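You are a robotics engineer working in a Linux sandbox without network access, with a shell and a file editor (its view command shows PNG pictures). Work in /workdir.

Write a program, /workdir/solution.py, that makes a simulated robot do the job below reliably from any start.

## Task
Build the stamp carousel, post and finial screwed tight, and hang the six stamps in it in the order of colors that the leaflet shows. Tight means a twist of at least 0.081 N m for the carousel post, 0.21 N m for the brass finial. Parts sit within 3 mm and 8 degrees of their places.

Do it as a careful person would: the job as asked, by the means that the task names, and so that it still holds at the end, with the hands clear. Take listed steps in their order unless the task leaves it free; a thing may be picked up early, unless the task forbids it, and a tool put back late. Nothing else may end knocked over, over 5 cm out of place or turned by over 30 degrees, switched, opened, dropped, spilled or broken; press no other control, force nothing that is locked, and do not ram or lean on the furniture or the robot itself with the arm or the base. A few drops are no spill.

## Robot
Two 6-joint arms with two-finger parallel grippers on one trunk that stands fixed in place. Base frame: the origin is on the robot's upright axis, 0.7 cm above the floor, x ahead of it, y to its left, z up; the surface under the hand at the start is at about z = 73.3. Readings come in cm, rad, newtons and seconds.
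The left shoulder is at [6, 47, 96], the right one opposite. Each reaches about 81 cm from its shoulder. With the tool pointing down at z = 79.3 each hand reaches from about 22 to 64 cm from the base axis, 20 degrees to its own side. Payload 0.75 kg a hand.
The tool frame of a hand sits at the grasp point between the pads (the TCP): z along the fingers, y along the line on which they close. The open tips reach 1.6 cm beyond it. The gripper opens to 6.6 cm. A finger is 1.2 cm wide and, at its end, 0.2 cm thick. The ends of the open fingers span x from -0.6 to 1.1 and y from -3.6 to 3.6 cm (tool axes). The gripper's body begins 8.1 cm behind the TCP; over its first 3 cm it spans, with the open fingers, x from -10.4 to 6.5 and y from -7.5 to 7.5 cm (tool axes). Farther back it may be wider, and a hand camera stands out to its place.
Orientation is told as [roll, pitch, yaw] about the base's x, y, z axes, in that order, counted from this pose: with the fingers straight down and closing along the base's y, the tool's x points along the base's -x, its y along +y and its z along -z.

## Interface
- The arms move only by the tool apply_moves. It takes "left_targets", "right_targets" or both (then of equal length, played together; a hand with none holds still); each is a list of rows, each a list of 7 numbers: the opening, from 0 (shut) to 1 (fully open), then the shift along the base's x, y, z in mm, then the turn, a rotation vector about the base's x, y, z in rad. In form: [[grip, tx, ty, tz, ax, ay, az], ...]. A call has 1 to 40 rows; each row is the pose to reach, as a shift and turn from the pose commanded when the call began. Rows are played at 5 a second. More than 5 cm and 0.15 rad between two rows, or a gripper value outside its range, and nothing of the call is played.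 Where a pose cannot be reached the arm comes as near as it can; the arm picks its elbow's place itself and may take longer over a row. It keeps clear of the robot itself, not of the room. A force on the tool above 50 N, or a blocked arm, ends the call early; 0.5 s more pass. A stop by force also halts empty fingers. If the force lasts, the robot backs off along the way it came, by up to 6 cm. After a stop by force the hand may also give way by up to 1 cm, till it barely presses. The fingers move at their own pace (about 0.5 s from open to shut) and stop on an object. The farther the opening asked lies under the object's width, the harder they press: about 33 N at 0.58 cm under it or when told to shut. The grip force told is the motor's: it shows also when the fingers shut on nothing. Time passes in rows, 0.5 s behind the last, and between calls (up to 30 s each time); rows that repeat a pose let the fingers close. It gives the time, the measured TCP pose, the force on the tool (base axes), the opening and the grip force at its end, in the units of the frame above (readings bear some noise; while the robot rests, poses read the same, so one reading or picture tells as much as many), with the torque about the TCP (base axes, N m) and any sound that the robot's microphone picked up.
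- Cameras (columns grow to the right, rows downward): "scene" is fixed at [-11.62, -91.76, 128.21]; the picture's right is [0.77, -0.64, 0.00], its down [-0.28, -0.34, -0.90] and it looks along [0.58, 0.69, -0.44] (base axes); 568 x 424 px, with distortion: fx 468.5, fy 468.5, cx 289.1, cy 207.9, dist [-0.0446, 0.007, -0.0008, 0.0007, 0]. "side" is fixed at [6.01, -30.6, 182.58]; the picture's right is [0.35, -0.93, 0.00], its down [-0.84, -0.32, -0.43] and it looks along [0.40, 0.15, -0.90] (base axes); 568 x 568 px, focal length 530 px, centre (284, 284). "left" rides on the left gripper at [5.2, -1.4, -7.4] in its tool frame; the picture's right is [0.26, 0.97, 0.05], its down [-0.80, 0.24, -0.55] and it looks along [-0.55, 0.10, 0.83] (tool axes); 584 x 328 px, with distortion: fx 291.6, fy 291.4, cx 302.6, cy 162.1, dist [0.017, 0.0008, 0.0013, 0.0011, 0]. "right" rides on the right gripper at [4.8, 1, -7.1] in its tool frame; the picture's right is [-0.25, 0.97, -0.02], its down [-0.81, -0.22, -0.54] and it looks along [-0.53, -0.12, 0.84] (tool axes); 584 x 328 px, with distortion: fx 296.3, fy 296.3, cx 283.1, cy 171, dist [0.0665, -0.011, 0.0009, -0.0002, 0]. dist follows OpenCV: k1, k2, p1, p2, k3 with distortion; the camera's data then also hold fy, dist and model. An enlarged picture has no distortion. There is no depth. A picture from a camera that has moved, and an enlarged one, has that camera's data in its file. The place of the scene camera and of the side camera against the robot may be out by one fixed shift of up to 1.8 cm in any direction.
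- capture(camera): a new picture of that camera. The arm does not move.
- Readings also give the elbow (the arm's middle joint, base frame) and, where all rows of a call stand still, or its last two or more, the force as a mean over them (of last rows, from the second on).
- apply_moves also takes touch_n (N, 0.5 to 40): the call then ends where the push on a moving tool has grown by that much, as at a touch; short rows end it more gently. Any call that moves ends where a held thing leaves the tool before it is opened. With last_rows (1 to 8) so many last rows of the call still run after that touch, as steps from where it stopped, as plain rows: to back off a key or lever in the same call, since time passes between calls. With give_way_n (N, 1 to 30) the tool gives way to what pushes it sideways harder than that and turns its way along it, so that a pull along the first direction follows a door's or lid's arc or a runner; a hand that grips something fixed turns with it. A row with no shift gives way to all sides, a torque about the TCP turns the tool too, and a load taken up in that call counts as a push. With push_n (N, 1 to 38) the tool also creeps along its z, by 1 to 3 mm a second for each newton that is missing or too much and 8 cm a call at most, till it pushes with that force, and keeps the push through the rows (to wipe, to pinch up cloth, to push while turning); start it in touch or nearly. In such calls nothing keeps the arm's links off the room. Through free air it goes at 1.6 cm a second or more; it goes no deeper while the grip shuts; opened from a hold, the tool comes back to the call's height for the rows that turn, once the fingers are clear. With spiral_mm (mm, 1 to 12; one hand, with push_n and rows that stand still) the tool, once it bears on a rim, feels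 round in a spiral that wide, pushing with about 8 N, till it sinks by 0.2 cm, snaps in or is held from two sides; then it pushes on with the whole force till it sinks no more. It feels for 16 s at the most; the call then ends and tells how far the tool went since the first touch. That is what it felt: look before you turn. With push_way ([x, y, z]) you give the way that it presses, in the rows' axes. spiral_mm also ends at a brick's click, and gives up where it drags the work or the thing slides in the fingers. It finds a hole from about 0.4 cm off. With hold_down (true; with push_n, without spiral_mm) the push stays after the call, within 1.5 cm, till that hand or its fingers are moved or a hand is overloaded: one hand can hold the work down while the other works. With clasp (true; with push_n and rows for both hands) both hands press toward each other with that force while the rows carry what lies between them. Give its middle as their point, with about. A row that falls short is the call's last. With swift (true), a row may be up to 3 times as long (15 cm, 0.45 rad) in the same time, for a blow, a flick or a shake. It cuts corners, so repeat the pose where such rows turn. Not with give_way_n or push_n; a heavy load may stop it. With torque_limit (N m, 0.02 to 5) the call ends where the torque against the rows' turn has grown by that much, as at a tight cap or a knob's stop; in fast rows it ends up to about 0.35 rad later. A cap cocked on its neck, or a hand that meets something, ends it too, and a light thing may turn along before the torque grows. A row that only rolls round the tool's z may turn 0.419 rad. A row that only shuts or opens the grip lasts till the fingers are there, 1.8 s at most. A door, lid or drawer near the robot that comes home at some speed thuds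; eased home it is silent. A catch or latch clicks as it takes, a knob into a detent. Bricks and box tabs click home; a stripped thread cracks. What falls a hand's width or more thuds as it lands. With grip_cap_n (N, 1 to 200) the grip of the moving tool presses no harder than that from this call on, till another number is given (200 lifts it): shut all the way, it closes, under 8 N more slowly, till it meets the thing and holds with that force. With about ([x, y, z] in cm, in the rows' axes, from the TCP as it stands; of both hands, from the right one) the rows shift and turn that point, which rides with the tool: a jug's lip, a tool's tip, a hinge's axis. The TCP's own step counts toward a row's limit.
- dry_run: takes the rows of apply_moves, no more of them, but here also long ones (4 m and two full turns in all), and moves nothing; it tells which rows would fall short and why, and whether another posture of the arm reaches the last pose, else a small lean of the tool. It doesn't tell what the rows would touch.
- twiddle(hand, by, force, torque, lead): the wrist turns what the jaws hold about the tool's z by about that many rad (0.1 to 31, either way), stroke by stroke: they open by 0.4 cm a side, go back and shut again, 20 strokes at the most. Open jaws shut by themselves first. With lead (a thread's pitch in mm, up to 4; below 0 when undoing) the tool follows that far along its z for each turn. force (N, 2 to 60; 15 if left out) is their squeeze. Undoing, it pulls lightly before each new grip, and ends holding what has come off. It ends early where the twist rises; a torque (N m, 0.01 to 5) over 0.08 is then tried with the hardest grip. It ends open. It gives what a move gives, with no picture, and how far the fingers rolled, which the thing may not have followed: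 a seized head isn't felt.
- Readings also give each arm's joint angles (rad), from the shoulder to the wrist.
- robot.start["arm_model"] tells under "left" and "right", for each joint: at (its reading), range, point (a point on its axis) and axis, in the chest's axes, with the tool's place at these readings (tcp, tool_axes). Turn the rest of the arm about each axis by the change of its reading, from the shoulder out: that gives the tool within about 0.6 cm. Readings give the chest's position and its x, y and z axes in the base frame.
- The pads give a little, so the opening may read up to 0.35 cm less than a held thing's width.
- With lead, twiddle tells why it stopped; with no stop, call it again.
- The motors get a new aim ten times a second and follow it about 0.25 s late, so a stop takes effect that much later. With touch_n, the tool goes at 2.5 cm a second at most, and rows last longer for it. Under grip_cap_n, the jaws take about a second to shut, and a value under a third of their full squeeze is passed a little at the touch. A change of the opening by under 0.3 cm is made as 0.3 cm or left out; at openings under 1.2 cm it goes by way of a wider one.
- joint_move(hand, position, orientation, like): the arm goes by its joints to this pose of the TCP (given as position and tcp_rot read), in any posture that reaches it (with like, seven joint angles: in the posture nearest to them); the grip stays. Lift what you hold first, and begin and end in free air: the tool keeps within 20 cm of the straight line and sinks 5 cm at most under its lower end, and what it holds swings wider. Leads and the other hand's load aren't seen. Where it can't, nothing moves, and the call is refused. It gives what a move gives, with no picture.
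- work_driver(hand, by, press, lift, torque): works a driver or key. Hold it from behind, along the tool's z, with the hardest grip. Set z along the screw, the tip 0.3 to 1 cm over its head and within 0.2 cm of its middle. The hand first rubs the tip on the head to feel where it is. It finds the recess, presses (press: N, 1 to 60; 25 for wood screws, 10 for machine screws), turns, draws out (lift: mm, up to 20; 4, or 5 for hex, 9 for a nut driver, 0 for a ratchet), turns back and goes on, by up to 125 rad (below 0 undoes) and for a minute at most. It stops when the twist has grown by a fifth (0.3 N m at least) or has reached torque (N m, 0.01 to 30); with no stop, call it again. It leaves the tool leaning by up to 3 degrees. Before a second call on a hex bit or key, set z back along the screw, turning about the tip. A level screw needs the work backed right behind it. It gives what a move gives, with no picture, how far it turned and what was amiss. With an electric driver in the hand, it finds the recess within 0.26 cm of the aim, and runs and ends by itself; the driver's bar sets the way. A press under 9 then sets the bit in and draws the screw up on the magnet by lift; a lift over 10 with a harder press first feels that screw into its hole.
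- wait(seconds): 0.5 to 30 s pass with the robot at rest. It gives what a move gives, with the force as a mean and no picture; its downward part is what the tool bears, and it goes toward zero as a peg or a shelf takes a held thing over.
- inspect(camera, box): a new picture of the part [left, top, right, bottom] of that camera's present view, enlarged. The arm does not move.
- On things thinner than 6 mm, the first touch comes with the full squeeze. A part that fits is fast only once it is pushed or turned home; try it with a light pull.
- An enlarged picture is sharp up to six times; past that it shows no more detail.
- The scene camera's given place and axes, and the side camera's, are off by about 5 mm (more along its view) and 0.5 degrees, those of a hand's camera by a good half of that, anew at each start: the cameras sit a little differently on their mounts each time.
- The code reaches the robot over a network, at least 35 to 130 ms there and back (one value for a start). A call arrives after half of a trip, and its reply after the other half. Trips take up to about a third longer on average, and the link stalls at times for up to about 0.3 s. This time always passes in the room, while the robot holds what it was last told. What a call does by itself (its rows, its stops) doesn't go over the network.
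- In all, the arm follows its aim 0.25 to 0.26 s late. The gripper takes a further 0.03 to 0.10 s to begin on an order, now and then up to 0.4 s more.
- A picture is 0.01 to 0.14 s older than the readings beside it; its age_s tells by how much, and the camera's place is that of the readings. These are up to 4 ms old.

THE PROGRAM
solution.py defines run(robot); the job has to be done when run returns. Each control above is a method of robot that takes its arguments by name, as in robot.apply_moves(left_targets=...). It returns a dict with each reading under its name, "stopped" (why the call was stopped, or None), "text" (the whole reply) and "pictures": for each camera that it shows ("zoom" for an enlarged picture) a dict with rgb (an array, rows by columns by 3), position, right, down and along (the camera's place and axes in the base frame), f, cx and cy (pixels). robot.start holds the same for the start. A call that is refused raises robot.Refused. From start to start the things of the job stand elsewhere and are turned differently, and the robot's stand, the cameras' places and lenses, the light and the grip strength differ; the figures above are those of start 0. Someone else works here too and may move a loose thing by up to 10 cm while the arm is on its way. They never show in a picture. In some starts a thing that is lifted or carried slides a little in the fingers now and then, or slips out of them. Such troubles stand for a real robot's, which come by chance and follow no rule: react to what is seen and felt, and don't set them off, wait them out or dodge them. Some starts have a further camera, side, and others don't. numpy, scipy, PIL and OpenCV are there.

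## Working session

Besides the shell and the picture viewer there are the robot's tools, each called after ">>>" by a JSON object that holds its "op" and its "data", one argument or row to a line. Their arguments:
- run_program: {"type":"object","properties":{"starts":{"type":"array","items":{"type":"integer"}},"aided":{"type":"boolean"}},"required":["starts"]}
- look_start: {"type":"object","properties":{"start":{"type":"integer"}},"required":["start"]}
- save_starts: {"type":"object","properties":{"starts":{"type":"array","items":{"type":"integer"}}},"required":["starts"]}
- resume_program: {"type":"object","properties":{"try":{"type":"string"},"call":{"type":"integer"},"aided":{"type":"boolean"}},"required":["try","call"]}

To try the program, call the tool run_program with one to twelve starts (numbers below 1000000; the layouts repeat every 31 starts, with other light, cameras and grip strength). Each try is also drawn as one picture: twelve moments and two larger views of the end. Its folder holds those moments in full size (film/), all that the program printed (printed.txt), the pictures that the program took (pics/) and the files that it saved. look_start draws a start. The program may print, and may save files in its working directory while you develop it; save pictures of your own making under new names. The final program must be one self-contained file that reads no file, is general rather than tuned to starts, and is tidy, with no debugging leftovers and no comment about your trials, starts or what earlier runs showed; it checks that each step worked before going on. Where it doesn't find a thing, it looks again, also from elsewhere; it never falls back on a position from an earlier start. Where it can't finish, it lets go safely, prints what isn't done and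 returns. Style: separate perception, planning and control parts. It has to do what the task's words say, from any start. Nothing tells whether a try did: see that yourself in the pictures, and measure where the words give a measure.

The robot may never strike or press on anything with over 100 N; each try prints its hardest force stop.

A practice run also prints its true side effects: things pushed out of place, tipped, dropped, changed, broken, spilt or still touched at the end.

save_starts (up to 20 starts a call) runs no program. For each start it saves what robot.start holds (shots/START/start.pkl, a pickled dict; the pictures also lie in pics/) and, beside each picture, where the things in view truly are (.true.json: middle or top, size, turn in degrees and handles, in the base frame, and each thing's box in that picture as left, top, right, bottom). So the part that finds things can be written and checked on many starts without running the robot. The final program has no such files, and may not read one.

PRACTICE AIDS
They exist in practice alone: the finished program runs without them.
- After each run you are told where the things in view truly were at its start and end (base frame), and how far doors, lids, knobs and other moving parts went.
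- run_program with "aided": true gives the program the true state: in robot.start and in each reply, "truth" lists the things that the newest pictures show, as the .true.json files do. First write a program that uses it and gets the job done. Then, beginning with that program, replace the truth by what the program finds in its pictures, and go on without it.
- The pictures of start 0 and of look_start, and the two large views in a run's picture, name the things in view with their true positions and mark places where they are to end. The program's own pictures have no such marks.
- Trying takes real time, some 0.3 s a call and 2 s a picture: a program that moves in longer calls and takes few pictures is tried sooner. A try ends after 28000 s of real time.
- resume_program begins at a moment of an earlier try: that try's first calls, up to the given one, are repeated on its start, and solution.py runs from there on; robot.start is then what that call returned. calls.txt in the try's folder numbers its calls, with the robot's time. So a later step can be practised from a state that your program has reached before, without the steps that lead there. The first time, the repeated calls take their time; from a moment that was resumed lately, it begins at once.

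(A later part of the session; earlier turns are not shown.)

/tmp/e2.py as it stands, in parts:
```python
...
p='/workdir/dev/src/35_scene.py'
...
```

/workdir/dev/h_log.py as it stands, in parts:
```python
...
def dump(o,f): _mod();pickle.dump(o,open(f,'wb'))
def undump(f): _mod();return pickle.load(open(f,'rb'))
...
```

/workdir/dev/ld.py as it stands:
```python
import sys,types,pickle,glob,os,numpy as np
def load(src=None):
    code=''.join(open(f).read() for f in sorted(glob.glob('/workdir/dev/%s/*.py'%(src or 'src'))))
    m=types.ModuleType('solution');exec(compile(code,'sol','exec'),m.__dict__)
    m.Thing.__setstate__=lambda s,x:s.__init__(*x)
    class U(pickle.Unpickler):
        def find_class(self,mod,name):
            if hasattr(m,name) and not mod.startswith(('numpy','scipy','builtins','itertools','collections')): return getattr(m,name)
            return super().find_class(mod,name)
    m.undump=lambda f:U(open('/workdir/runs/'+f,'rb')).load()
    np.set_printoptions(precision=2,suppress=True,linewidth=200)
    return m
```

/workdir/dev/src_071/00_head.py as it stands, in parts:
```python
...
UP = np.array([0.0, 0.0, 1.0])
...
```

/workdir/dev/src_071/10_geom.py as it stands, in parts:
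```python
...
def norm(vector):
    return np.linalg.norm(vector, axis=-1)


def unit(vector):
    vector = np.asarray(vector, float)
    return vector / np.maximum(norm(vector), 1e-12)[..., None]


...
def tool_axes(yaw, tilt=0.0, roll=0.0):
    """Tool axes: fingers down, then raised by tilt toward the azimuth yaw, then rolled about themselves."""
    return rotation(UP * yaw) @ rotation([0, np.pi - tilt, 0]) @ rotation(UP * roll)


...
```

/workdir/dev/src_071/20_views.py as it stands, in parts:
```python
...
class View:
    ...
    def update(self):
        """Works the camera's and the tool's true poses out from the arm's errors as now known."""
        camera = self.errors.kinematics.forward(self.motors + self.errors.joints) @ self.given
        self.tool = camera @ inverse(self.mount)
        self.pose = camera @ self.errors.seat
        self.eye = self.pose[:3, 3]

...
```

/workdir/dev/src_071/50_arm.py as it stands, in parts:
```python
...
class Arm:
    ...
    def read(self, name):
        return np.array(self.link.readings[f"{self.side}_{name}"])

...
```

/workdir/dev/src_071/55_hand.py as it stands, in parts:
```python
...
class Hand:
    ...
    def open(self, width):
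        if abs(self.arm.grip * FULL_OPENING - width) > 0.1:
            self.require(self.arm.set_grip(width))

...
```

```bash
cd /workdir/runs; for f in 067_start209/log.txt 048_start70/log.txt; do n=$(grep -n 'STEP put the disc' $f | cut -d: -f1); sed -n "$((n-8)),$((n+45))p" $f | cut -c1-200; echo; done
```

```text
[318]    move err [-1.3  2.4  0.3] right p[46.82 -9.28 90.37] lean[0.63 0.72] F[ 0.4 -0.4 -7.4] M[ 0.26 -0.22  0.03] w3.28 g0
[319]    go right [ 0.74  0.76  0.87 -0.    1.52 -2.1 ] [ 0.1 -0.8  3.3]
[321]    fit q0.64 s0.9 post p[46.68 -9.81 76.05] lean[-0.  0.] yaw-98 s0.994 d [ 1.1  1.2 -0.1] vsT [ 5 -5  1] Tyaw 63 tilt 0
[322]    go right [ 0.74  0.76  0.87 -0.    1.52  0.  ] [ 1.6 -0.3  1.3]
[324]    fit q0.53 s0.9 post p[46.62 -9.87 76.04] lean[-0.  0.] yaw-98 s0.994 d [-0.6 -0.7 -0.1] vsT [ 4 -6  1] Tyaw 63 tilt 0
[324]    fit q0.53 s0.9 post p[46.63 -9.87 76.02] lean[-0.  0.] yaw-98 s0.994 d [-0.6 -0.6 -0.2] vsT [ 4 -6  1] Tyaw 63 tilt 0
[325]    go right [ 0.74  0.76  0.87 -0.    1.52  2.1 ] [-0.3 -1.3 -1.8]
[327]    fit q0.61 s0.9 post p[46.58 -9.8  76.05] lean[-0.  0.] yaw-98 s0.994 d [-0.4  0.8  0.1] vsT [ 4 -5  1] Tyaw 63 tilt 0
[328] STEP put the disc on cpu 22
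[328] HOP disc right tilt 22 cost 1.1 [46.63 -9.82 86.48] True
[330]    go right [ 0.15  0.75  1.29 -0.04  0.71  0.09] [-1.  -0.1  0.4]
[332]    fit q0.74 s0.5 disc p[ 67.02 -38.74  74.2 ] lean[-0.27 -0.18] yaw35 s0.994 d [-0.5 -0.8  0.6] vsT [ 0 -7  1] Tyaw -25 tilt 0
[332]    fit q0.44 s0.5 disc p[ 67.04 -38.73  74.19] lean[-0.27 -0.18] yaw12 s0.994 d [ 0.1  0.1 -0.1] vsT [ 0 -7  1] Tyaw -25 tilt 0
[332]    fit q0.50 s0.5 disc p[ 67.03 -38.73  74.19] lean[-0.27 -0.19] yaw24 s0.994 d [ 0.1  0.1 -0.1] vsT [ 0 -7  1] Tyaw -25 tilt 0
[332]    fit q0.53 s0.4 disc p[ 67.02 -38.74  74.2 ] lean[-0.27 -0.18] yaw46 s0.994 d [ 0. -0.  0.] vsT [ 0 -7  1] Tyaw -25 tilt 0
[332]    fit q0.48 s0.4 disc p[ 67.03 -38.73  74.2 ] lean[-0.27 -0.18] yaw57 s0.994 d [ 0.   0.1 -0. ] vsT [ 0 -7  1] Tyaw -25 tilt 0
[333]    move err [-1.1  0.4  1.6] right p[ 65.72 -38.82  79.61] lean[21.8   2.01] F[-17.7  -2.    3.7] M[ 0.01  0.34 -0.08] w4.08 g0
[334]    move err [0.2 0.4 0.5] right p[ 67.   -38.71  76.74] lean[21.81  1.91] F[-17.7  -1.1   4.2] M[ 0.01  0.4  -0.08] w4.08 g0
[336]    fit q0.76 s0.9 disc p[ 67.   -38.71  74.22] lean[-0.27 -0.18] yaw35 s0.994 d [-0.2  0.3  0.3] vsT [ 0 -7  1] Tyaw -25 tilt 0
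[336]    fit q0.46 s0.9 disc p[ 67.01 -38.71  74.21] lean[-0.27 -0.18] yaw11 s0.994 d [ 0.1 -0.  -0.1] vsT [ 0 -7  1] Tyaw -25 tilt 0
[336]    fit q0.52 s0.9 disc p[ 67.   -38.71  74.22] lean[-0.27 -0.18] yaw23 s0.994 d [ 0. -0. -0.] vsT [ 0 -7  1] Tyaw -25 tilt 0
[336]    fit q0.56 s0.9 disc p[ 67.01 -38.71  74.22] lean[-0.27 -0.18] yaw46 s0.994 d [ 0.1 -0.  -0.1] vsT [ 0 -7  1] Tyaw -25 tilt 0
[336]    fit q0.51 s0.9 disc p[ 67.   -38.71  74.22] lean[-0.27 -0.18] yaw57 s0.994 d [-0. -0. -0.] vsT [ 0 -7  1] Tyaw -25 tilt 0
[336]    settle True 0 [0.5 0.1 0.2]
[337]    shut -0.07 right p[ 67.09 -38.75  76.74] lean[22.12  1.98] F[-14.4  -0.4   4.8] M[-0.14  0.38  0.  ] w2.52 g33
[338]    move err [ 0.1 -1.8 -1.6] right p[ 67.1  -38.93  81.57] lean[22.01  1.96] F[-0.2  0.8 -7.9] M[ 0.05 -0.32  0.05] w2.52 g33
[340]    fit q0.80 s0.4 disc p[ 67.08 -38.94  79.05] lean[-0.    0.14] yaw35 s0.994 d [ 0.5 -0.1 -0.4] vsT [ 0 -7  0] Tyaw -25 tilt 0
[340]    in hand [ 0.53 -0.01  1.14] [-22.    0.3 -52.9] w 2.52
[341]    go right [ 0.77  0.45  1.36 -0.11  0.94  0.3 ] [-0.5 -1.2  0.3]
[342]    move err [-0.5  0.  -1.2] right p[46.62 -9.8  92.2 ] lean[18.78 11.24] F[1.6 1.4 4.5] M[-0.17  0.3  -0.06] w2.52 g33
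[344]    fit q0.79 s0.4 disc p[46.59 -9.82 89.64] lean[0.14 0.09] yaw60 s0.994 d [-0. -0. -0.] vsT [ 3 -5  0] Tyaw 1 tilt 0
[344]    fit q0.46 s0.4 disc p[46.59 -9.82 89.64] lean[ 0.21 -0.06] yaw37 s0.994 d [0. 0. 0.] vsT [ 3 -5  0] Tyaw 1 tilt 0
[344]    fit q0.56 s0.4 disc p[46.6  -9.82 89.64] lean[ 0.18 -0.02] yaw49 s0.994 d [0.1 0.  0. ] vsT [ 3 -5  0] Tyaw 1 tilt 0
[344]    fit q0.56 s0.4 disc p[46.59 -9.82 89.65] lean[ 0.26 -0.01] yaw72 s0.994 d [-0.   0.   0.1] vsT [ 3 -5  0] Tyaw 1 tilt 0
[344]    fit q0.49 s0.4 disc p[46.6  -9.82 89.64] lean[0.03 0.1 ] yaw84 s0.994 d [0.1 0.  0. ] vsT [ 3 -5  0] Tyaw 1 tilt 0
[344]    in hand [ 0.53 -0.    1.14] [-22.1   0.2 -52.9] w 2.52
[345]    move err [-0.7  0.1 -1.9] right p[46.61 -9.79 91.43] lean[18.8  11.31] F[2.6 1.8 4.9] M[-0.19  0.3  -0.1 ] w2.52 g33
[349]    settle True 4 [-0.1  0.2  0.5]
[350]    move err [-0.3 -0.1 -0.3] right p[46.65 -9.81 90.63] lean[18.49 11.11] F[0.6 1.2 6.1] M[-0.22  0.35 -0.08] w2.52 g32
[351]    move err [0.9 0.5 5.6] right p[46.72 -9.76 90.55] lean[19.16 11.42] F[ 2.2  3.  14.2] M[-0.37  0.53 -0.06] w2.52 g33
[352]    move err [1.9 0.  6.5] right p[46.73 -9.76 90.55] lean[19.21 11.45] F[ 2.7  2.1 13.7] M[-0.3   0.44 -0.05] w2.52 g33
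[353]    move err [0.2 1.6 6.5] right p[46.72 -9.78 90.55] lean[19.17 11.71] F[ 3.1  5.1 13. ] M[-0.48  0.39 -0.05] w2.52 g33
[354]    move err [ 1.2 -1.1  6.7] right p[46.76 -9.75 90.57] lean[19.14 11.56] F[-13.7 -15.6   4.3] M[ 0.19 -0.01  0.09] w2.52 g33
[355]    move err [0.8 0.8 5.8] right p[46.6 -9.9 90.5] lean[19.53 11.74] F[10.7 10.3 -1.2] M[-0.09  0.18 -0.08] w2.52 g33
[356]    move err [-1.6 -1.  -1.6] right p[46.67 -9.82 89.69] lean[18.8  11.21] F[-14.1 -12.7  -0.8] M[ 0.21 -0.14  0.04] w2.52 g33
[357]    move err [-1.6 -0.9  0.2] right p[46.68 -9.81 89.06] lean[18.68 11.41] F[-12.7 -10.5   4.2] M[ 0.25 -0.06  0.01] w2.52 g33
[358]    move err [-1.1 -0.4  6.6] right p[46.73 -9.76 89.07] lean[18.88 11.48] F[-10.8  -9.2   9.3] M[-0.17  0.31  0.  ] w2.52 g33
[359]    bear 0 moved [ 0.3 -0.1  0.2] right p[46.76 -9.77 89.09] lean[19.18 11.79] F[ 9.1 10.7  0.4] M[-0.41  0.26 -0.06] w2.52 g33
[361]    move err [ 1.2  0.  -0.1] right p[ 45.95 -10.41  91.86] lean[19.35 11.62] F[13.2 10.7 -1.9] M[ 0.32 -0.13 -0.04] w4.12 g0
[362]    move err [-0.7  1.  -0.6] right p[ 44.86 -10.93  94.56] lean[19.33 11.47] F[ 9.6  8.2 -3. ] M[ 0.26 -0.16  0.03] w4.12 g0
[363] STEP screw the finial tight cpu 23
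[363] HOP finial right tilt 33 cost 7.3 [ 53.2  -29.4   74.27] False
[365]    go right [ 0.39  0.87  1.15 -0.14  0.54  0.23] [-0.  -1.8  0.7]
[367]    fit q0.74 s1.0 finial p[ 69.97 -22.79  74.17] lean[0. 0.] yaw0 s0.994 d [ 0.4 -0.5  1.5] vsT [ 4 -7  1] Tyaw 19 tilt 0

[356]    move err [-0.  -1.7 -0.5] right p[32.92 -5.84 90.5 ] lean[-0.03  0.05] F[-1.8 -3.1 -9.5] M[ 0.41 -0.18 -0.04] w3.16 g0
[357]    go right [ 1.    0.52  1.29 -0.    1.33 -2.1 ] [-0.5 -0.4  1.7]
[359]    fit q0.67 s0.9 post p[32.71 -5.67 76.85] lean[-0. -0.] yaw-106 s0.924 d [ 0.3  0.5 -0.6] vsT [1 2 0] Tyaw 134 tilt 0
[360]    go right [ 1.    0.52  1.29 -0.    1.33  0.  ] [-0.7  0.3  2.4]
[362]    fit q0.48 s0.9 post p[32.69 -5.68 76.86] lean[-0. -0.] yaw-106 s0.924 d [-0.2 -0.1  0.1] vsT [1 2 0] Tyaw 134 tilt 0
[362]    fit q0.48 s0.9 post p[32.7  -5.68 76.85] lean[-0. -0.] yaw-106 s0.924 d [-0.1 -0.1  0. ] vsT [1 2 0] Tyaw 134 tilt 0
[363]    go right [ 1.    0.52  1.29 -0.    1.33  2.1 ] [0.9 1.2 0.9]
[365]    fit q0.66 s0.9 post p[32.72 -5.68 76.86] lean[-0. -0.] yaw-106 s0.924 d [ 0.3  0.  -0.1] vsT [1 2 0] Tyaw 134 tilt 0
[366] STEP put the disc on cpu 28
[366] HOP disc right tilt 11 cost 0.5 [32.71 -5.67 86.56] True
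[368]    go right [ 0.23  0.46  1.71 -0.06  0.82  0.28] [-0.9  0.2  0.3]
[370]    fit q0.87 s0.5 disc p[ 51.85 -37.2   75.21] lean[3.13 0.11] yaw29 s0.924 d [-0.4  0.1  0.2] vsT [1 2 2] Tyaw 89 tilt 3
[371]    move err [-2.2 -1.1  0.4] right p[ 51.52 -37.29  80.54] lean[ 8.01 -0.26] F[-15.1  -3.5   3.6] M[-0.16  0.38 -0.01] w3.88 g0
[372]    move err [-0.8 -0.4 -0.4] right p[ 52.08 -37.24  77.49] lean[ 7.93 -0.26] F[-14.1  -3.    4.8] M[-0.04  0.43 -0.07] w3.88 g0
[374]    fit q0.83 s1.0 disc p[ 51.87 -37.19  75.16] lean[ 3.03 -0.04] yaw29 s0.924 d [ 0.1  0.  -0.5] vsT [1 2 2] Tyaw 89 tilt 3
[375]    settle True 1 [-0.  -0.5  0.6]
[376]    shut -0.05 right p[ 52.25 -37.23  77.53] lean[ 8.26 -0.25] F[-10.7  -2.3   5.3] M[-0.22  0.5  -0.08] w2.35 g33
[377]    move err [-1.2 -0.8 -2.1] right p[ 52.13 -37.31  82.32] lean[ 7.86 -0.23] F[-4.4 -1.8 -8.8] M[ 0.15 -0.36  0.02] w2.35 g33
[379]    fit q0.90 s0.4 disc p[ 51.77 -37.31  79.97] lean[ 3.46 -0.1 ] yaw29 s0.924 d [0.6 0.2 0.1] vsT [1 2 1] Tyaw 89 tilt 4
[379]    in hand [0.42 0.02 1.1 ] [-11.2  -0.2 -56.2] w 2.35
[380]    go right [ 0.99  0.37  1.46  0.01  1.11 -0.06] [-1.7  0.7 -0.1]
[381]    move err [-1.4  1.2  0.3] right p[32.66 -5.38 92.08] lean[5.66 9.57] F[1.9 4.1 5.5] M[-0.41  0.23 -0.01] w2.35 g33
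[383]    fit q0.77 s0.4 disc p[32.56 -5.59 89.67] lean[0.03 0.21] yaw90 s0.924 d [-0. -0.  0.] vsT [1 1 1] Tyaw 150 tilt 0
[383]    fit q0.42 s0.4 disc p[32.56 -5.59 89.68] lean[0.08 0.14] yaw66 s0.924 d [-0.  -0.   0.1] vsT [1 1 1] Tyaw 150 tilt 0
[383]    fit q0.47 s0.4 disc p[32.56 -5.59 89.67] lean[0.08 0.22] yaw79 s0.924 d [ 0. -0.  0.] vsT [1 1 1] Tyaw 150 tilt 0
[383]    fit q0.45 s0.5 disc p[32.57 -5.58 89.66] lean[-0.06  0.29] yaw103 s0.924 d [ 0.1  0.1 -0.1] vsT [1 1 1] Tyaw 150 tilt 0
[383]    fit q0.40 s0.4 disc p[32.56 -5.59 89.67] lean[0.05 0.16] yaw112 s0.924 d [ 0. -0.  0.] vsT [1 1 1] Tyaw 150 tilt 0
[383]    in hand [0.43 0.01 1.1 ] [-11.2  -0.2 -56.2] w 2.35
[384]    move err [-1.  -0.1 -0.1] right p[32.71 -5.51 91.34] lean[5.69 9.55] F[2.2 4.1 6.2] M[-0.39  0.21 -0.03] w2.35 g33
[390]    settle True 6 [ 0.4  0.1 -0.7]
[391]    move err [ 0.4 -0.3  0.2] right p[32.85 -5.53 90.42] lean[5.5 9.7] F[1.2 5.1 7.6] M[-0.43  0.23 -0.03] w2.35 g33
[392]    move err [0.5 1.2 6.7] right p[32.89 -5.4  90.44] lean[ 5.84 10.21] F[ 2.1  6.  17. ] M[-0.61  0.39 -0.01] w2.35 g33
[393]    move err [1.3 0.9 6.5] right p[32.88 -5.38 90.44] lean[ 5.95 10.06] F[ 1.9  3.3 13.6] M[-0.32  0.35 -0.02] w2.35 g32
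[394]    move err [-0.4  1.8  6.1] right p[32.87 -5.47 90.4 ] lean[ 5.81 10.16] F[ 5.6 11.9  7.2] M[-0.45  0.41 -0.04] w2.35 g33
[395]    move err [1.  0.6 7.2] right p[32.95 -5.29 90.47] lean[ 6.09 10.38] F[-10.2 -17.6   7. ] M[-0.12  0.01  0.04] w2.35 g33
[396]    move err [1.  2.  5.8] right p[32.83 -5.49 90.4 ] lean[ 6.03 10.16] F[ 8.1 14.6  3.6] M[-0.38  0.38 -0.03] w2.35 g33
[397]    move err [-1.1  1.   7.2] right p[32.93 -5.34 90.47] lean[ 6.   10.37] F[-13.8 -17.3   5.5] M[ 0.25 -0.04  0.06] w2.35 g33
[398]    move err [ 2.  -0.1  6. ] right p[32.79 -5.51 90.42] lean[ 6.17 10.18] F[10.1 15.4  3.1] M[-0.42  0.25  0.06] w2.35 g33
[399]    move err [-1.9  2.1  6.7] right p[32.86 -5.47 90.43] lean[ 5.98 10.45] F[-13.5 -16.9   4. ] M[ 0.08 -0.05  0.  ] w2.35 g33
[400]    move err [ 2.  -0.2  7.1] right p[32.94 -5.29 90.48] lean[ 6.34 10.27] F[-10.4 -18.8   6. ] M[ 0.28 -0.07  0.02] w2.35 g34
[401]    move err [-0.1  2.1  4.6] right p[32.78 -5.61 90.29] lean[ 6.1  10.51] F[ 7.7 17.  -0.1] M[-0.37  0.18  0.01] w2.35 g33
[402]    move err [-0.2  2.2  4. ] right p[32.77 -5.6  90.03] lean[ 5.86 10.41] F[1.8 6.  5.8] M[-0.34  0.14  0.03] w2.35 g33
[403]    move err [-0.   2.1  0.9] right p[32.79 -5.61 89.47] lean[ 5.81 10.31] F[0.8 5.2 6. ] M[-0.34  0.22 -0.01] w2.35 g33
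[404]    move err [-0.3  1.8  2.2] right p[32.76 -5.64 89.04] lean[ 6.05 10.49] F[1.9 8.  5.7] M[-0.29  0.18  0.01] w2.35 g33
[405]    move err [-0.1  2.   6.2] right p[32.78 -5.62 89.01] lean[ 6.11 10.59] F[-0.7  0.9  9.9] M[-0.35  0.29 -0.06] w2.35 g34
[406]    bear 0 moved [-0.1 -0.2 -0.1] right p[32.77 -5.64 89.  ] lean[ 5.99 10.59] F[-4.7 -6.2 -5.4] M[ 0.43 -0.15 -0.01] w2.35 g33
[408]    move err [ 0.7  0.3 -0.6] right p[32.71 -6.27 91.89] lean[ 6.07 10.43] F[ -1.9  -2.3 -10.1] M[ 0.36 -0.22  0.  ] w3.94 g0
[409]    move err [ 1.1 -0.4 -1. ] right p[32.5  -6.86 94.72] lean[ 6.07 10.44] F[ -2.5  -0.6 -10.2] M[ 0.31 -0.26 -0.02] w3.94 g0
[410] STEP screw the finial tight cpu 29
[410] HOP finial right tilt 0 cost 0.6 [32.68 -5.79 88.76] True
[411]    go right [ 0.52  0.28  2.02  0.    0.84 -0.01] [ 1.4 -0.7  2.2]
[413]    fit q0.79 s1.0 finial p[ 37.38 -29.07  75.38] lean[0. 0.] yaw0 s0.924 d [-0.8 -0.1 -0.4] vsT [1 1 2] Tyaw 49 tilt 0
[413]    fit q0.77 s1.0 finial p[ 37.38 -29.02  75.37] lean[-0.   -2.41] yaw1 s0.924 d [ 0.   0.1 -0.1] vsT [1 1 2] Tyaw 49 tilt 0
[413]    fit q0.71 s1.0 finial p[ 37.21 -28.96  75.36] lean[14.34 -4.68] yaw-1 s0.924 d [ 0.7  0.3 -0.5] vsT [1 2 2] Tyaw 49 tilt 0
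```

```bash
cd /workdir/dev; cat > tbias.py <<'E'
import re,glob,pickle,os,sys
from ld import *
m=load();globals().update(m.__dict__)
num=lambda s:np.array(s.split(),float)
R=[]
for f in sorted(glob.glob('/workdir/runs/*/log.txt')):
    d=os.path.dirname(f);L=open(f).read().split('\n')
    i=[k for k,l in enumerate(L) if 'STEP put the disc' in l]
    if not i or not os.path.exists(d+'/calls.pkl') or not L[0].startswith('[1]'): continue
    i=i[0]
    G=[k for k in range(max(i-30,0),i) if ' go ' in L[k]][-3:]
    if len(G)<3: continue
    P={}
    for l in L[G[0]:i]:
        x=re.match(r'\[(\d+)\]\s+fit q([\d.]+) s[\d.]+ post p\[(.*?)\].* s([\d.]+) d',l)
        if x and (int(x[1]) not in P or float(x[2])>max(P[int(x[1])][1]+.12,.4)): P[int(x[1])]=(num(x[3]),float(x[2]),float(x[4]))
    if len(P)!=3: continue
    try: C={c[0]:c for c in m.undump(d.split('runs/')[1]+'/calls.pkl')[1]}
    except Exception as e: continue
    side=L[G[0]].split()[2]
    j=next((k for k in range(i+1,len(L)) if 'STEP' in L[k] or 'END' in L[k]),len(L))
    top=np.mean([p[0] for p in P.values()],0);s=list(P.values())[0][2]
    D={}
    for l in L[i:j]:
        if 'SURVEY' in l and not D: break
        x=re.match(r'\[(\d+)\]\s+fit q([\d.]+) s[\d.]+ disc p\[(.*?)\] lean\[(.*?)\]',l)
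        if x and int(x[1]) not in D and norm(num(x[3])-top-(12.8*s+1)*UP)<1.2: D[int(x[1])]=(num(x[3]),num(x[4]))
    if not D: continue
    def tru(n,name): return next((np.array(t['centre']) for t in C[n][3].get('truth',[]) if name in t['name']),None)
    def axes(n,sd): return Rotation.from_euler('xyz',C[n][3][sd+'_tcp_rot']).as_matrix()@tool_axes(0.)
    n0=min(D);sd=C[n0][2]['camera']
    tp=tru(max(P),'post');td=tru(n0,'disc')
    if tp is None or td is None: continue
    b=np.mean([(p[0]-top)@axes(n,side) for n,p in P.items()],0)
    A=axes(n0,sd);y=unit(A[:,1]*[1,1,0]);x=np.cross(y,-UP);tilt=np.degrees(np.arcsin(A[:,2]@x))
    mid=D[n0][0]+.8*s*np.r_[np.radians(D[n0][1]),1]
    e=(mid-td)-(top+6.4*s*UP-tp)
    R.append((d.split('/')[-1],side,sd,tilt,b[0]*10,b[1]*10,e@x*10,e@y*10,e[2]*10,len(D),s,e[0]*10,e[1]*10))
    print('%s %s %s tilt %3.0f b %5.1f %5.1f  e %5.1f %5.1f %5.1f spots %d s %.3f  world %5.1f %5.1f'%R[-1])
pickle.dump(R,open('/tmp/bias.pkl','wb'))
E
python3 tbias.py
```

```text
Traceback (most recent call last):
  File "/workdir/dev/tbias.py", line 34, in <module>
    b=np.mean([(p[0]-top)@axes(n,side) for n,p in P.items()],0)
                          ~~~~^^^^^^^^
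  File "/workdir/dev/tbias.py", line 30, in axes
    def axes(n,sd): return Rotation.from_euler('xyz',C[n][3][sd+'_tcp_rot']).as_matrix()@tool_axes(0.)
                                                     ~~~~~~~^^^^^^^^^^^^^^^
KeyError: 'right_tcp_rot'
```

```bash
cd /workdir/dev; sed -i "s/C\[n\]\[3\]\[sd+'_tcp_rot'\]/C[n-1][3][sd+'_tcp_rot']/" tbias.py; python3 tbias.py
```

```text
038_start15 right right tilt   2 b   0.7   0.1  e   1.1   0.1   0.4 spots 1 s 0.962  world  -0.6  -0.9
038_start16 right right tilt  -1 b  -0.4   0.1  e  -0.4   0.2   0.7 spots 1 s 0.974  world   0.0   0.5
038_start18 right right tilt -13 b   0.2  -0.4  e   0.9   0.5  -0.1 spots 1 s 0.956  world  -0.9  -0.5
038_start19 right right tilt -13 b   0.4  -0.6  e   1.6   0.2   1.2 spots 7 s 1.047  world  -1.2  -1.0
038_start20 right right tilt -12 b   0.5  -0.1  e   0.7  -0.3   0.0 spots 2 s 1.045  world  -0.3  -0.7
038_start21 right right tilt  11 b   1.0   0.5  e   0.5   0.3   0.6 spots 1 s 0.987  world  -0.4   0.4
038_start23 right right tilt -22 b   0.1  -0.5  e   0.7   0.1   0.1 spots 1 s 0.997  world  -0.7  -0.3
038_start9 right right tilt -10 b  -0.9   0.2  e  -0.9   0.6   1.7 spots 1 s 1.066  world   0.2   1.1
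043_start31 right right tilt  -1 b  -0.3   0.2  e  -0.9   0.4   0.9 spots 1 s 0.996  world   0.1   1.0
043_start32 right right tilt -10 b   0.6  -0.3  e   1.6  -0.4   0.5 spots 5 s 1.028  world  -0.8  -1.5
043_start33 right right tilt -13 b  -0.5  -0.5  e   0.3  -0.6   0.7 spots 1 s 0.956  world   0.2  -0.6
043_start34 right right tilt   2 b  -0.3   0.3  e   0.6   0.3   0.2 spots 1 s 1.016  world  -0.6  -0.2
043_start37 right right tilt   0 b  -0.1   0.2  e   1.3   0.2   1.2 spots 1 s 0.966  world  -0.8  -1.1
043_start38 right right tilt  -0 b   0.4   0.0  e   1.6   0.2  -0.2 spots 1 s 0.974  world  -1.0  -1.2
045_start31 right right tilt  -1 b  -0.4   0.0  e   0.3  -0.0   1.0 spots 1 s 0.993  world  -0.2  -0.3
045_start39 right right tilt -11 b   0.3  -0.0  e  -0.2   0.8   0.0 spots 1 s 0.922  world  -0.6   0.6
045_start40 right right tilt -10 b  -0.6   0.3  e  -1.3   0.2   1.2 spots 1 s 1.065  world   0.7   1.0
045_start41 right right tilt   1 b   1.1  -0.0  e   1.1  -0.1   1.0 spots 1 s 0.914  world  -0.7  -0.9
045_start42 right right tilt -12 b  -1.1   0.2  e  -0.4  -0.3   1.0 spots 1 s 0.934  world   0.4   0.2
045_start43 right right tilt   1 b   0.3   0.3  e   1.6   0.0   0.6 spots 5 s 0.919  world  -0.9  -1.3
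045_start44 right right tilt -11 b  -0.2  -0.3  e  -0.3  -0.4   0.2 spots 1 s 0.949  world   0.5  -0.1
045_start47 right right tilt  -1 b  -0.1   0.3  e  -0.4   0.4   1.5 spots 1 s 0.975  world  -0.1   0.5
045_start48 right right tilt -10 b  -0.5   0.3  e  -0.2  -0.1   1.3 spots 1 s 0.963  world   0.2   0.0
045_start77 right right tilt   2 b   0.1  -0.2  e  -0.2   0.2   0.6 spots 6 s 0.957  world  -0.1   0.3
045_start80 right right tilt -13 b  -0.9   0.0  e   0.1   0.5   0.8 spots 1 s 0.953  world  -0.5   0.2
046_start39 right right tilt -11 b   0.3  -0.3  e   0.8   0.4   0.1 spots 1 s 0.923  world  -0.8  -0.5
046_start46 right right tilt   2 b   0.3  -0.4  e   0.1   0.3   0.0 spots 1 s 0.959  world  -0.3   0.1
046_start49 right right tilt -13 b  -0.8  -0.2  e   1.0  -0.1   0.3 spots 1 s 0.953  world  -0.5  -0.9
046_start50 right right tilt -14 b  -0.3  -0.5  e   0.0   0.4   0.1 spots 1 s 1.044  world  -0.4   0.1
046_start51 right right tilt -13 b   0.2   0.1  e   0.3   0.9  -0.1 spots 6 s 1.044  world  -0.9   0.4
046_start52 right right tilt  11 b   0.1  -0.1  e   0.0  -0.2   0.3 spots 1 s 0.987  world  -0.1  -0.2
047_start53 right right tilt  -0 b   0.6  -0.2  e   1.3  -1.0   0.9 spots 7 s 0.970  world  -0.1  -1.6
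047_start54 right right tilt -22 b   1.5  -0.4  e   2.2   0.2  -0.5 spots 5 s 0.995  world  -2.0  -1.0
047_start55 right right tilt   1 b   0.5   0.1  e   1.0  -0.1   0.9 spots 1 s 0.942  world  -0.6  -0.8
047_start56 right right tilt -11 b   0.8   0.6  e   2.1   1.0  -0.6 spots 1 s 1.016  world  -2.0  -1.2
047_start57 right right tilt -13 b  -0.1   0.1  e   0.7   0.6   0.2 spots 1 s 0.971  world  -0.9  -0.0
047_start58 right right tilt   1 b  -0.1   0.4  e   0.3   1.0   0.4 spots 1 s 0.951  world  -1.0   0.3
047_start59 right right tilt  -1 b  -0.3  -0.6  e   1.4   0.5   0.6 spots 1 s 1.062  world  -1.1  -1.0
047_start60 right right tilt   0 b   0.1   0.1  e   0.9  -0.3   0.7 spots 1 s 0.914  world  -0.2  -0.9
047_start61 right right tilt -12 b   0.3  -0.0  e   1.3   0.4   0.2 spots 1 s 0.958  world  -1.2  -0.6
047_start62 right right tilt  -1 b  -0.1   0.3  e  -0.4  -0.4   0.9 spots 1 s 0.994  world   0.5   0.1
047_start63 right right tilt -10 b   0.7   0.1  e   2.3  -0.1   1.2 spots 5 s 1.025  world  -1.5  -1.8
047_start64 right right tilt -13 b   0.4  -0.1  e   1.1   0.7   0.4 spots 1 s 0.955  world  -1.2  -0.7
048_start65 right right tilt   2 b   0.5   0.5  e   1.3   0.9   0.0 spots 1 s 1.016  world  -1.5  -0.3
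048_start66 right right tilt  -1 b  -0.2   0.1  e  -1.1  -0.0   0.3 spots 1 s 0.993  world   0.6   1.0
048_start67 right right tilt  -1 b   0.6  -0.0  e   1.3   0.3   0.7 spots 1 s 1.032  world  -1.1  -0.8
048_start68 right right tilt   0 b   0.6  -0.0  e   2.0   0.4   1.8 spots 1 s 0.964  world  -1.3  -1.5
048_start69 right right tilt  -1 b  -0.3   0.1  e   1.1   0.0   0.5 spots 1 s 0.974  world  -0.6  -0.9
048_start70 right right tilt -11 b   0.0   0.1  e   1.2  -0.2   1.4 spots 1 s 0.924  world  -0.5  -1.1
048_start72 right right tilt   1 b  -0.1  -0.5  e  -0.7  -0.7   0.1 spots 6 s 0.914  world   0.9   0.1
048_start73 right right tilt -13 b  -0.1   0.5  e   0.8   0.2   1.1 spots 3 s 0.932  world  -0.6  -0.6
048_start74 right right tilt   1 b   0.4   0.4  e   1.3   0.3   1.3 spots 6 s 0.918  world  -1.0  -1.0
048_start85 right right tilt -22 b   0.3  -0.2  e   0.1  -0.3   0.2 spots 1 s 0.997  world   0.1  -0.3
048_start87 right right tilt  -0 b  -0.5   0.1  e  -0.2  -0.2   0.6 spots 1 s 1.016  world   0.2  -0.0
052_start116 right right tilt -22 b   0.6  -0.2  e   1.3   0.2   0.0 spots 6 s 0.997  world  -1.2  -0.5
052_start75 right right tilt -12 b   0.4   0.3  e   1.3  -0.5  -0.2 spots 1 s 0.949  world  -0.6  -1.2
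052_start76 right right tilt  -0 b  -0.0   0.1  e   0.3   0.3   0.9 spots 1 s 1.053  world  -0.5  -0.1
052_start78 right right tilt  -1 b  -0.1   0.3  e   0.5  -0.2   0.9 spots 1 s 0.974  world  -0.1  -0.6
052_start79 right right tilt -10 b   0.1  -0.0  e   0.5  -0.4   1.7 spots 1 s 0.963  world  -0.1  -0.6
052_start81 right right tilt -14 b  -0.3  -0.5  e   0.3   0.9  -0.1 spots 1 s 1.045  world  -0.9   0.3
054_start103 right right tilt   1 b  -0.4  -0.4  e   0.6  -0.6   0.1 spots 1 s 0.912  world   0.0  -0.9
054_start104 right right tilt -12 b  -0.6   0.3  e  -0.5  -0.6   0.7 spots 1 s 0.932  world   0.8   0.2
054_start82 right right tilt -13 b  -0.3   0.1  e  -0.1  -0.8   0.4 spots 1 s 1.043  world   0.8  -0.3
054_start83 right right tilt  10 b  -0.1  -0.2  e   0.5   0.3   0.3 spots 1 s 0.989  world   0.0  -0.5
054_start86 right right tilt   1 b   0.1  -0.4  e   0.3  -1.1   1.0 spots 1 s 0.944  world   0.6  -1.0
054_start89 right right tilt   1 b  -0.2   0.6  e   0.7   0.0   0.3 spots 1 s 0.949  world  -0.4  -0.6
055_start91 right right tilt  -0 b   0.4   0.1  e   0.2  -0.0   0.5 spots 1 s 0.918  world  -0.1  -0.2
055_start92 right right tilt   0 b   0.4   0.2  e   0.9   0.8   0.5 spots 1 s 0.958  world  -1.3  -0.1
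055_start93 right right tilt  -1 b  -0.1  -0.1  e  -0.1  -0.7   0.9 spots 1 s 0.994  world   0.7  -0.3
055_start94 right right tilt -10 b   1.0   0.2  e   1.4   0.3   0.4 spots 1 s 1.028  world  -1.2  -0.8
055_start95 right right tilt -13 b   0.6  -0.0  e   1.9   0.3   0.7 spots 6 s 0.957  world  -1.6  -1.2
063_start147 right right tilt -22 b  -0.1  -0.2  e  -0.6   0.3  -0.5 spots 1 s 0.995  world   0.4   0.6
063_start153 right right tilt  -0 b   0.3   0.5  e   0.2   0.9   0.5 spots 1 s 0.917  world  -0.9   0.3
063_start178 right right tilt -22 b   0.4  -0.3  e   1.8  -0.8  -0.0 spots 1 s 0.998  world  -1.2  -1.6
063_start184 right right tilt  -1 b  -0.6  -0.6  e  -0.7   0.2   1.7 spots 1 s 0.917  world   0.2   0.7
067_start147 right right tilt -23 b  -0.6  -0.4  e  -1.3   0.6  -0.1 spots 1 s 0.995  world   0.8   1.2
067_start153 right right tilt  -0 b   0.4   0.1  e   1.3  -0.8   1.3 spots 1 s 0.917  world   0.1  -1.5
067_start209 right right tilt -22 b   0.4  -0.3  e   1.1   0.8  -0.7 spots 1 s 0.994  world  -1.3   0.1
067_start215 right right tilt   0 b   0.3  -0.0  e   1.0   0.0   0.9 spots 1 s 0.917  world  -0.5  -0.8
067_start240 right right tilt -23 b   0.2  -0.2  e   1.1   0.5   0.3 spots 6 s 0.992  world  -1.3  -0.1
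```

```bash
cd /workdir/dev; python3 - <<'E'
import pickle,numpy as np
R=pickle.load(open('/tmp/bias.pkl','rb'));A=np.array([r[3:] for r in R],float)
tilt,bx,by,ex,ey,ez,n,s=A[:,:8].T
for name,y,X in (('ex',ex,[bx*0+1]),('ex',ex,[bx*0+1,bx]),('ex',ex,[bx*0+1,bx,tilt/10]),('ey',ey,[bx*0+1]),('ey',ey,[bx*0+1,by]),('ez',ez,[bx*0+1,bx,tilt/10])):
    X=np.array(X).T;c=np.linalg.lstsq(X,y,rcond=None)[0];print(name,c.round(2),'rms',np.sqrt(np.mean(y**2)).round(2),'res',np.std(y-X@c).round(2))
print(len(A),(n>1).sum())
E
cat > /workdir/solution.py <<'E'
def run(robot):
    for cam in ("right", "scene"):
        r = robot.capture(camera=cam)
        for t in r["truth"]:
            if any(k in t["name"] for k in ("foot", "post", "disc")):
                print(cam, t["name"], t["centre"], t["yaw"], t["tilt"], t.get("foot_top_z"))
E
```

```text
ex [0.58] rms 1.02 res 0.84
ex [0.48 1.18] rms 1.02 res 0.61
ex [ 0.42  1.19 -0.09] rms 1.02 res 0.61
ey [0.1] rms 0.49 res 0.48
ey [0.1  0.28] rms 0.49 res 0.48
ez [ 0.72 -0.27  0.24] rms 0.78 res 0.5
80 15
```

>>> {"op": "resume_program", "data": {
  "try": "071_start142",
  "call": 526,
  "aided": true
}}

```text
start 142: the program ran to its end; ended at 776 s after 2 calls; force stops 0; side effects: sc wheel is still touched; picture: runs/073_start142/film.png
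truly, at the start (base frame, cm): carousel foot middle [39.6, 2.3, 76.2], turned 152.0 degrees; stamp holder disc middle [49.4, -18.7, 76.1], turned 122.0 degrees; white office stamp middle [52.8, 31.8, 78.5], turned -4.0 degrees; yellow office stamp middle [45.7, 45.3, 78.5], turned 36.0 degrees; green office stamp middle [33.3, 44.2, 78.5], turned -87.0 degrees; blue office stamp middle [34.5, 33.1, 78.5], turned -142.0 degrees; red office stamp middle [58.9, 40.8, 77.9], turned -82.0 degrees; black office stamp middle [60.8, 22.9, 77.9], turned 159.0 degrees; carousel post middle [37.5, -32.5, 81.4], turned -4.0 degrees; brass finial middle [47.7, -43.4, 76.2], turned 142.0 degrees; stamp board middle [44.1, 36.0, 75.0], turned -93.0 degrees; carousel board middle [50.6, -32.2, 75.4], turned -41.0 degrees
truly, at the end (base frame, cm): carousel foot middle [39.0, -2.5, 76.2], turned 153.0 degrees; stamp holder disc middle [39.6, -2.3, 90.9], turned 143.0 degrees; white office stamp middle [52.8, 31.8, 78.5], turned -4.0 degrees; yellow office stamp middle [45.7, 45.3, 78.5], turned 36.0 degrees; green office stamp middle [33.3, 44.2, 78.5], turned -87.0 degrees; blue office stamp middle [34.5, 33.1, 78.5], turned -142.0 degrees; red office stamp middle [58.9, 40.8, 77.9], turned -82.0 degrees; black office stamp middle [60.8, 22.9, 77.9], turned 159.0 degrees; carousel post middle [39.0, -2.5, 83.1], turned -111.0 degrees; brass finial middle [47.7, -43.4, 76.2], turned 142.0 degrees; stamp board middle [44.1, 36.0, 75.0], turned -93.0 degrees; carousel board middle [50.6, -32.2, 75.4], turned -41.0 degrees; carousel leaflet middle [78.1, 10.9, 88.0], turned -84.0 degrees
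right carousel foot [39.0, -2.5, 76.2] 153.0 0 [74.7, 77.7]
right stamp holder disc [39.6, -2.3, 90.9] 143.0 1 [90.0, 91.9]
right carousel post [39.0, -2.5, 83.1] -111.0 0 [77.0, 89.2]
scene carousel foot [39.0, -2.5, 76.2] 153.0 0 [74.7, 77.7]
scene stamp holder disc [39.6, -2.3, 90.9] 143.0 1 [90.0, 91.9]
scene carousel post [39.0, -2.5, 83.1] -111.0 0 [77.0, 89.2]
```

>>> {"op": "resume_program", "data": {
  "try": "071_start142",
  "call": 506,
  "aided": true
}}

```text
start 142: the program ran to its end; ended at 754 s after 2 calls; force stops 0; side effects: sc wheel is still touched; picture: runs/074_start142/film.png
truly, at the start (base frame, cm): carousel foot middle [39.6, 2.3, 76.2], turned 152.0 degrees; stamp holder disc middle [49.4, -18.7, 76.1], turned 122.0 degrees; white office stamp middle [52.8, 31.8, 78.5], turned -4.0 degrees; yellow office stamp middle [45.7, 45.3, 78.5], turned 36.0 degrees; green office stamp middle [33.3, 44.2, 78.5], turned -87.0 degrees; blue office stamp middle [34.5, 33.1, 78.5], turned -142.0 degrees; red office stamp middle [58.9, 40.8, 77.9], turned -82.0 degrees; black office stamp middle [60.8, 22.9, 77.9], turned 159.0 degrees; carousel post middle [37.5, -32.5, 81.4], turned -4.0 degrees; brass finial middle [47.7, -43.4, 76.2], turned 142.0 degrees; stamp board middle [44.1, 36.0, 75.0], turned -93.0 degrees; carousel board middle [50.6, -32.2, 75.4], turned -41.0 degrees
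truly, at the end (base frame, cm): carousel foot middle [39.0, -2.5, 76.2], turned 153.0 degrees; stamp holder disc middle [39.2, -2.1, 90.0], turned 149.0 degrees; white office stamp middle [52.8, 31.8, 78.5], turned -4.0 degrees; yellow office stamp middle [45.7, 45.3, 78.5], turned 36.0 degrees; green office stamp middle [33.3, 44.2, 78.5], turned -87.0 degrees; blue office stamp middle [34.5, 33.1, 78.5], turned -142.0 degrees; red office stamp middle [58.9, 40.8, 77.9], turned -82.0 degrees; black office stamp middle [60.8, 22.9, 77.9], turned 159.0 degrees; carousel post middle [39.0, -2.5, 83.1], turned -111.0 degrees; brass finial middle [47.7, -43.4, 76.2], turned 142.0 degrees; stamp board middle [44.1, 36.0, 75.0], turned -93.0 degrees; carousel board middle [50.6, -32.2, 75.4], turned -41.0 degrees; carousel leaflet middle [78.1, 10.9, 88.0], turned -84.0 degrees
right carousel foot [39.0, -2.5, 76.2] 153.0 0 [74.7, 77.7]
right stamp holder disc [39.2, -2.1, 90.0] 149.0 0 [89.2, 90.8]
right carousel post [39.0, -2.5, 83.1] -111.0 0 [77.0, 89.2]
scene carousel foot [39.0, -2.5, 76.2] 153.0 0 [74.7, 77.7]
scene stamp holder disc [39.2, -2.1, 90.0] 149.0 0 [89.2, 90.8]
scene carousel post [39.0, -2.5, 83.1] -111.0 0 [77.0, 89.2]
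```

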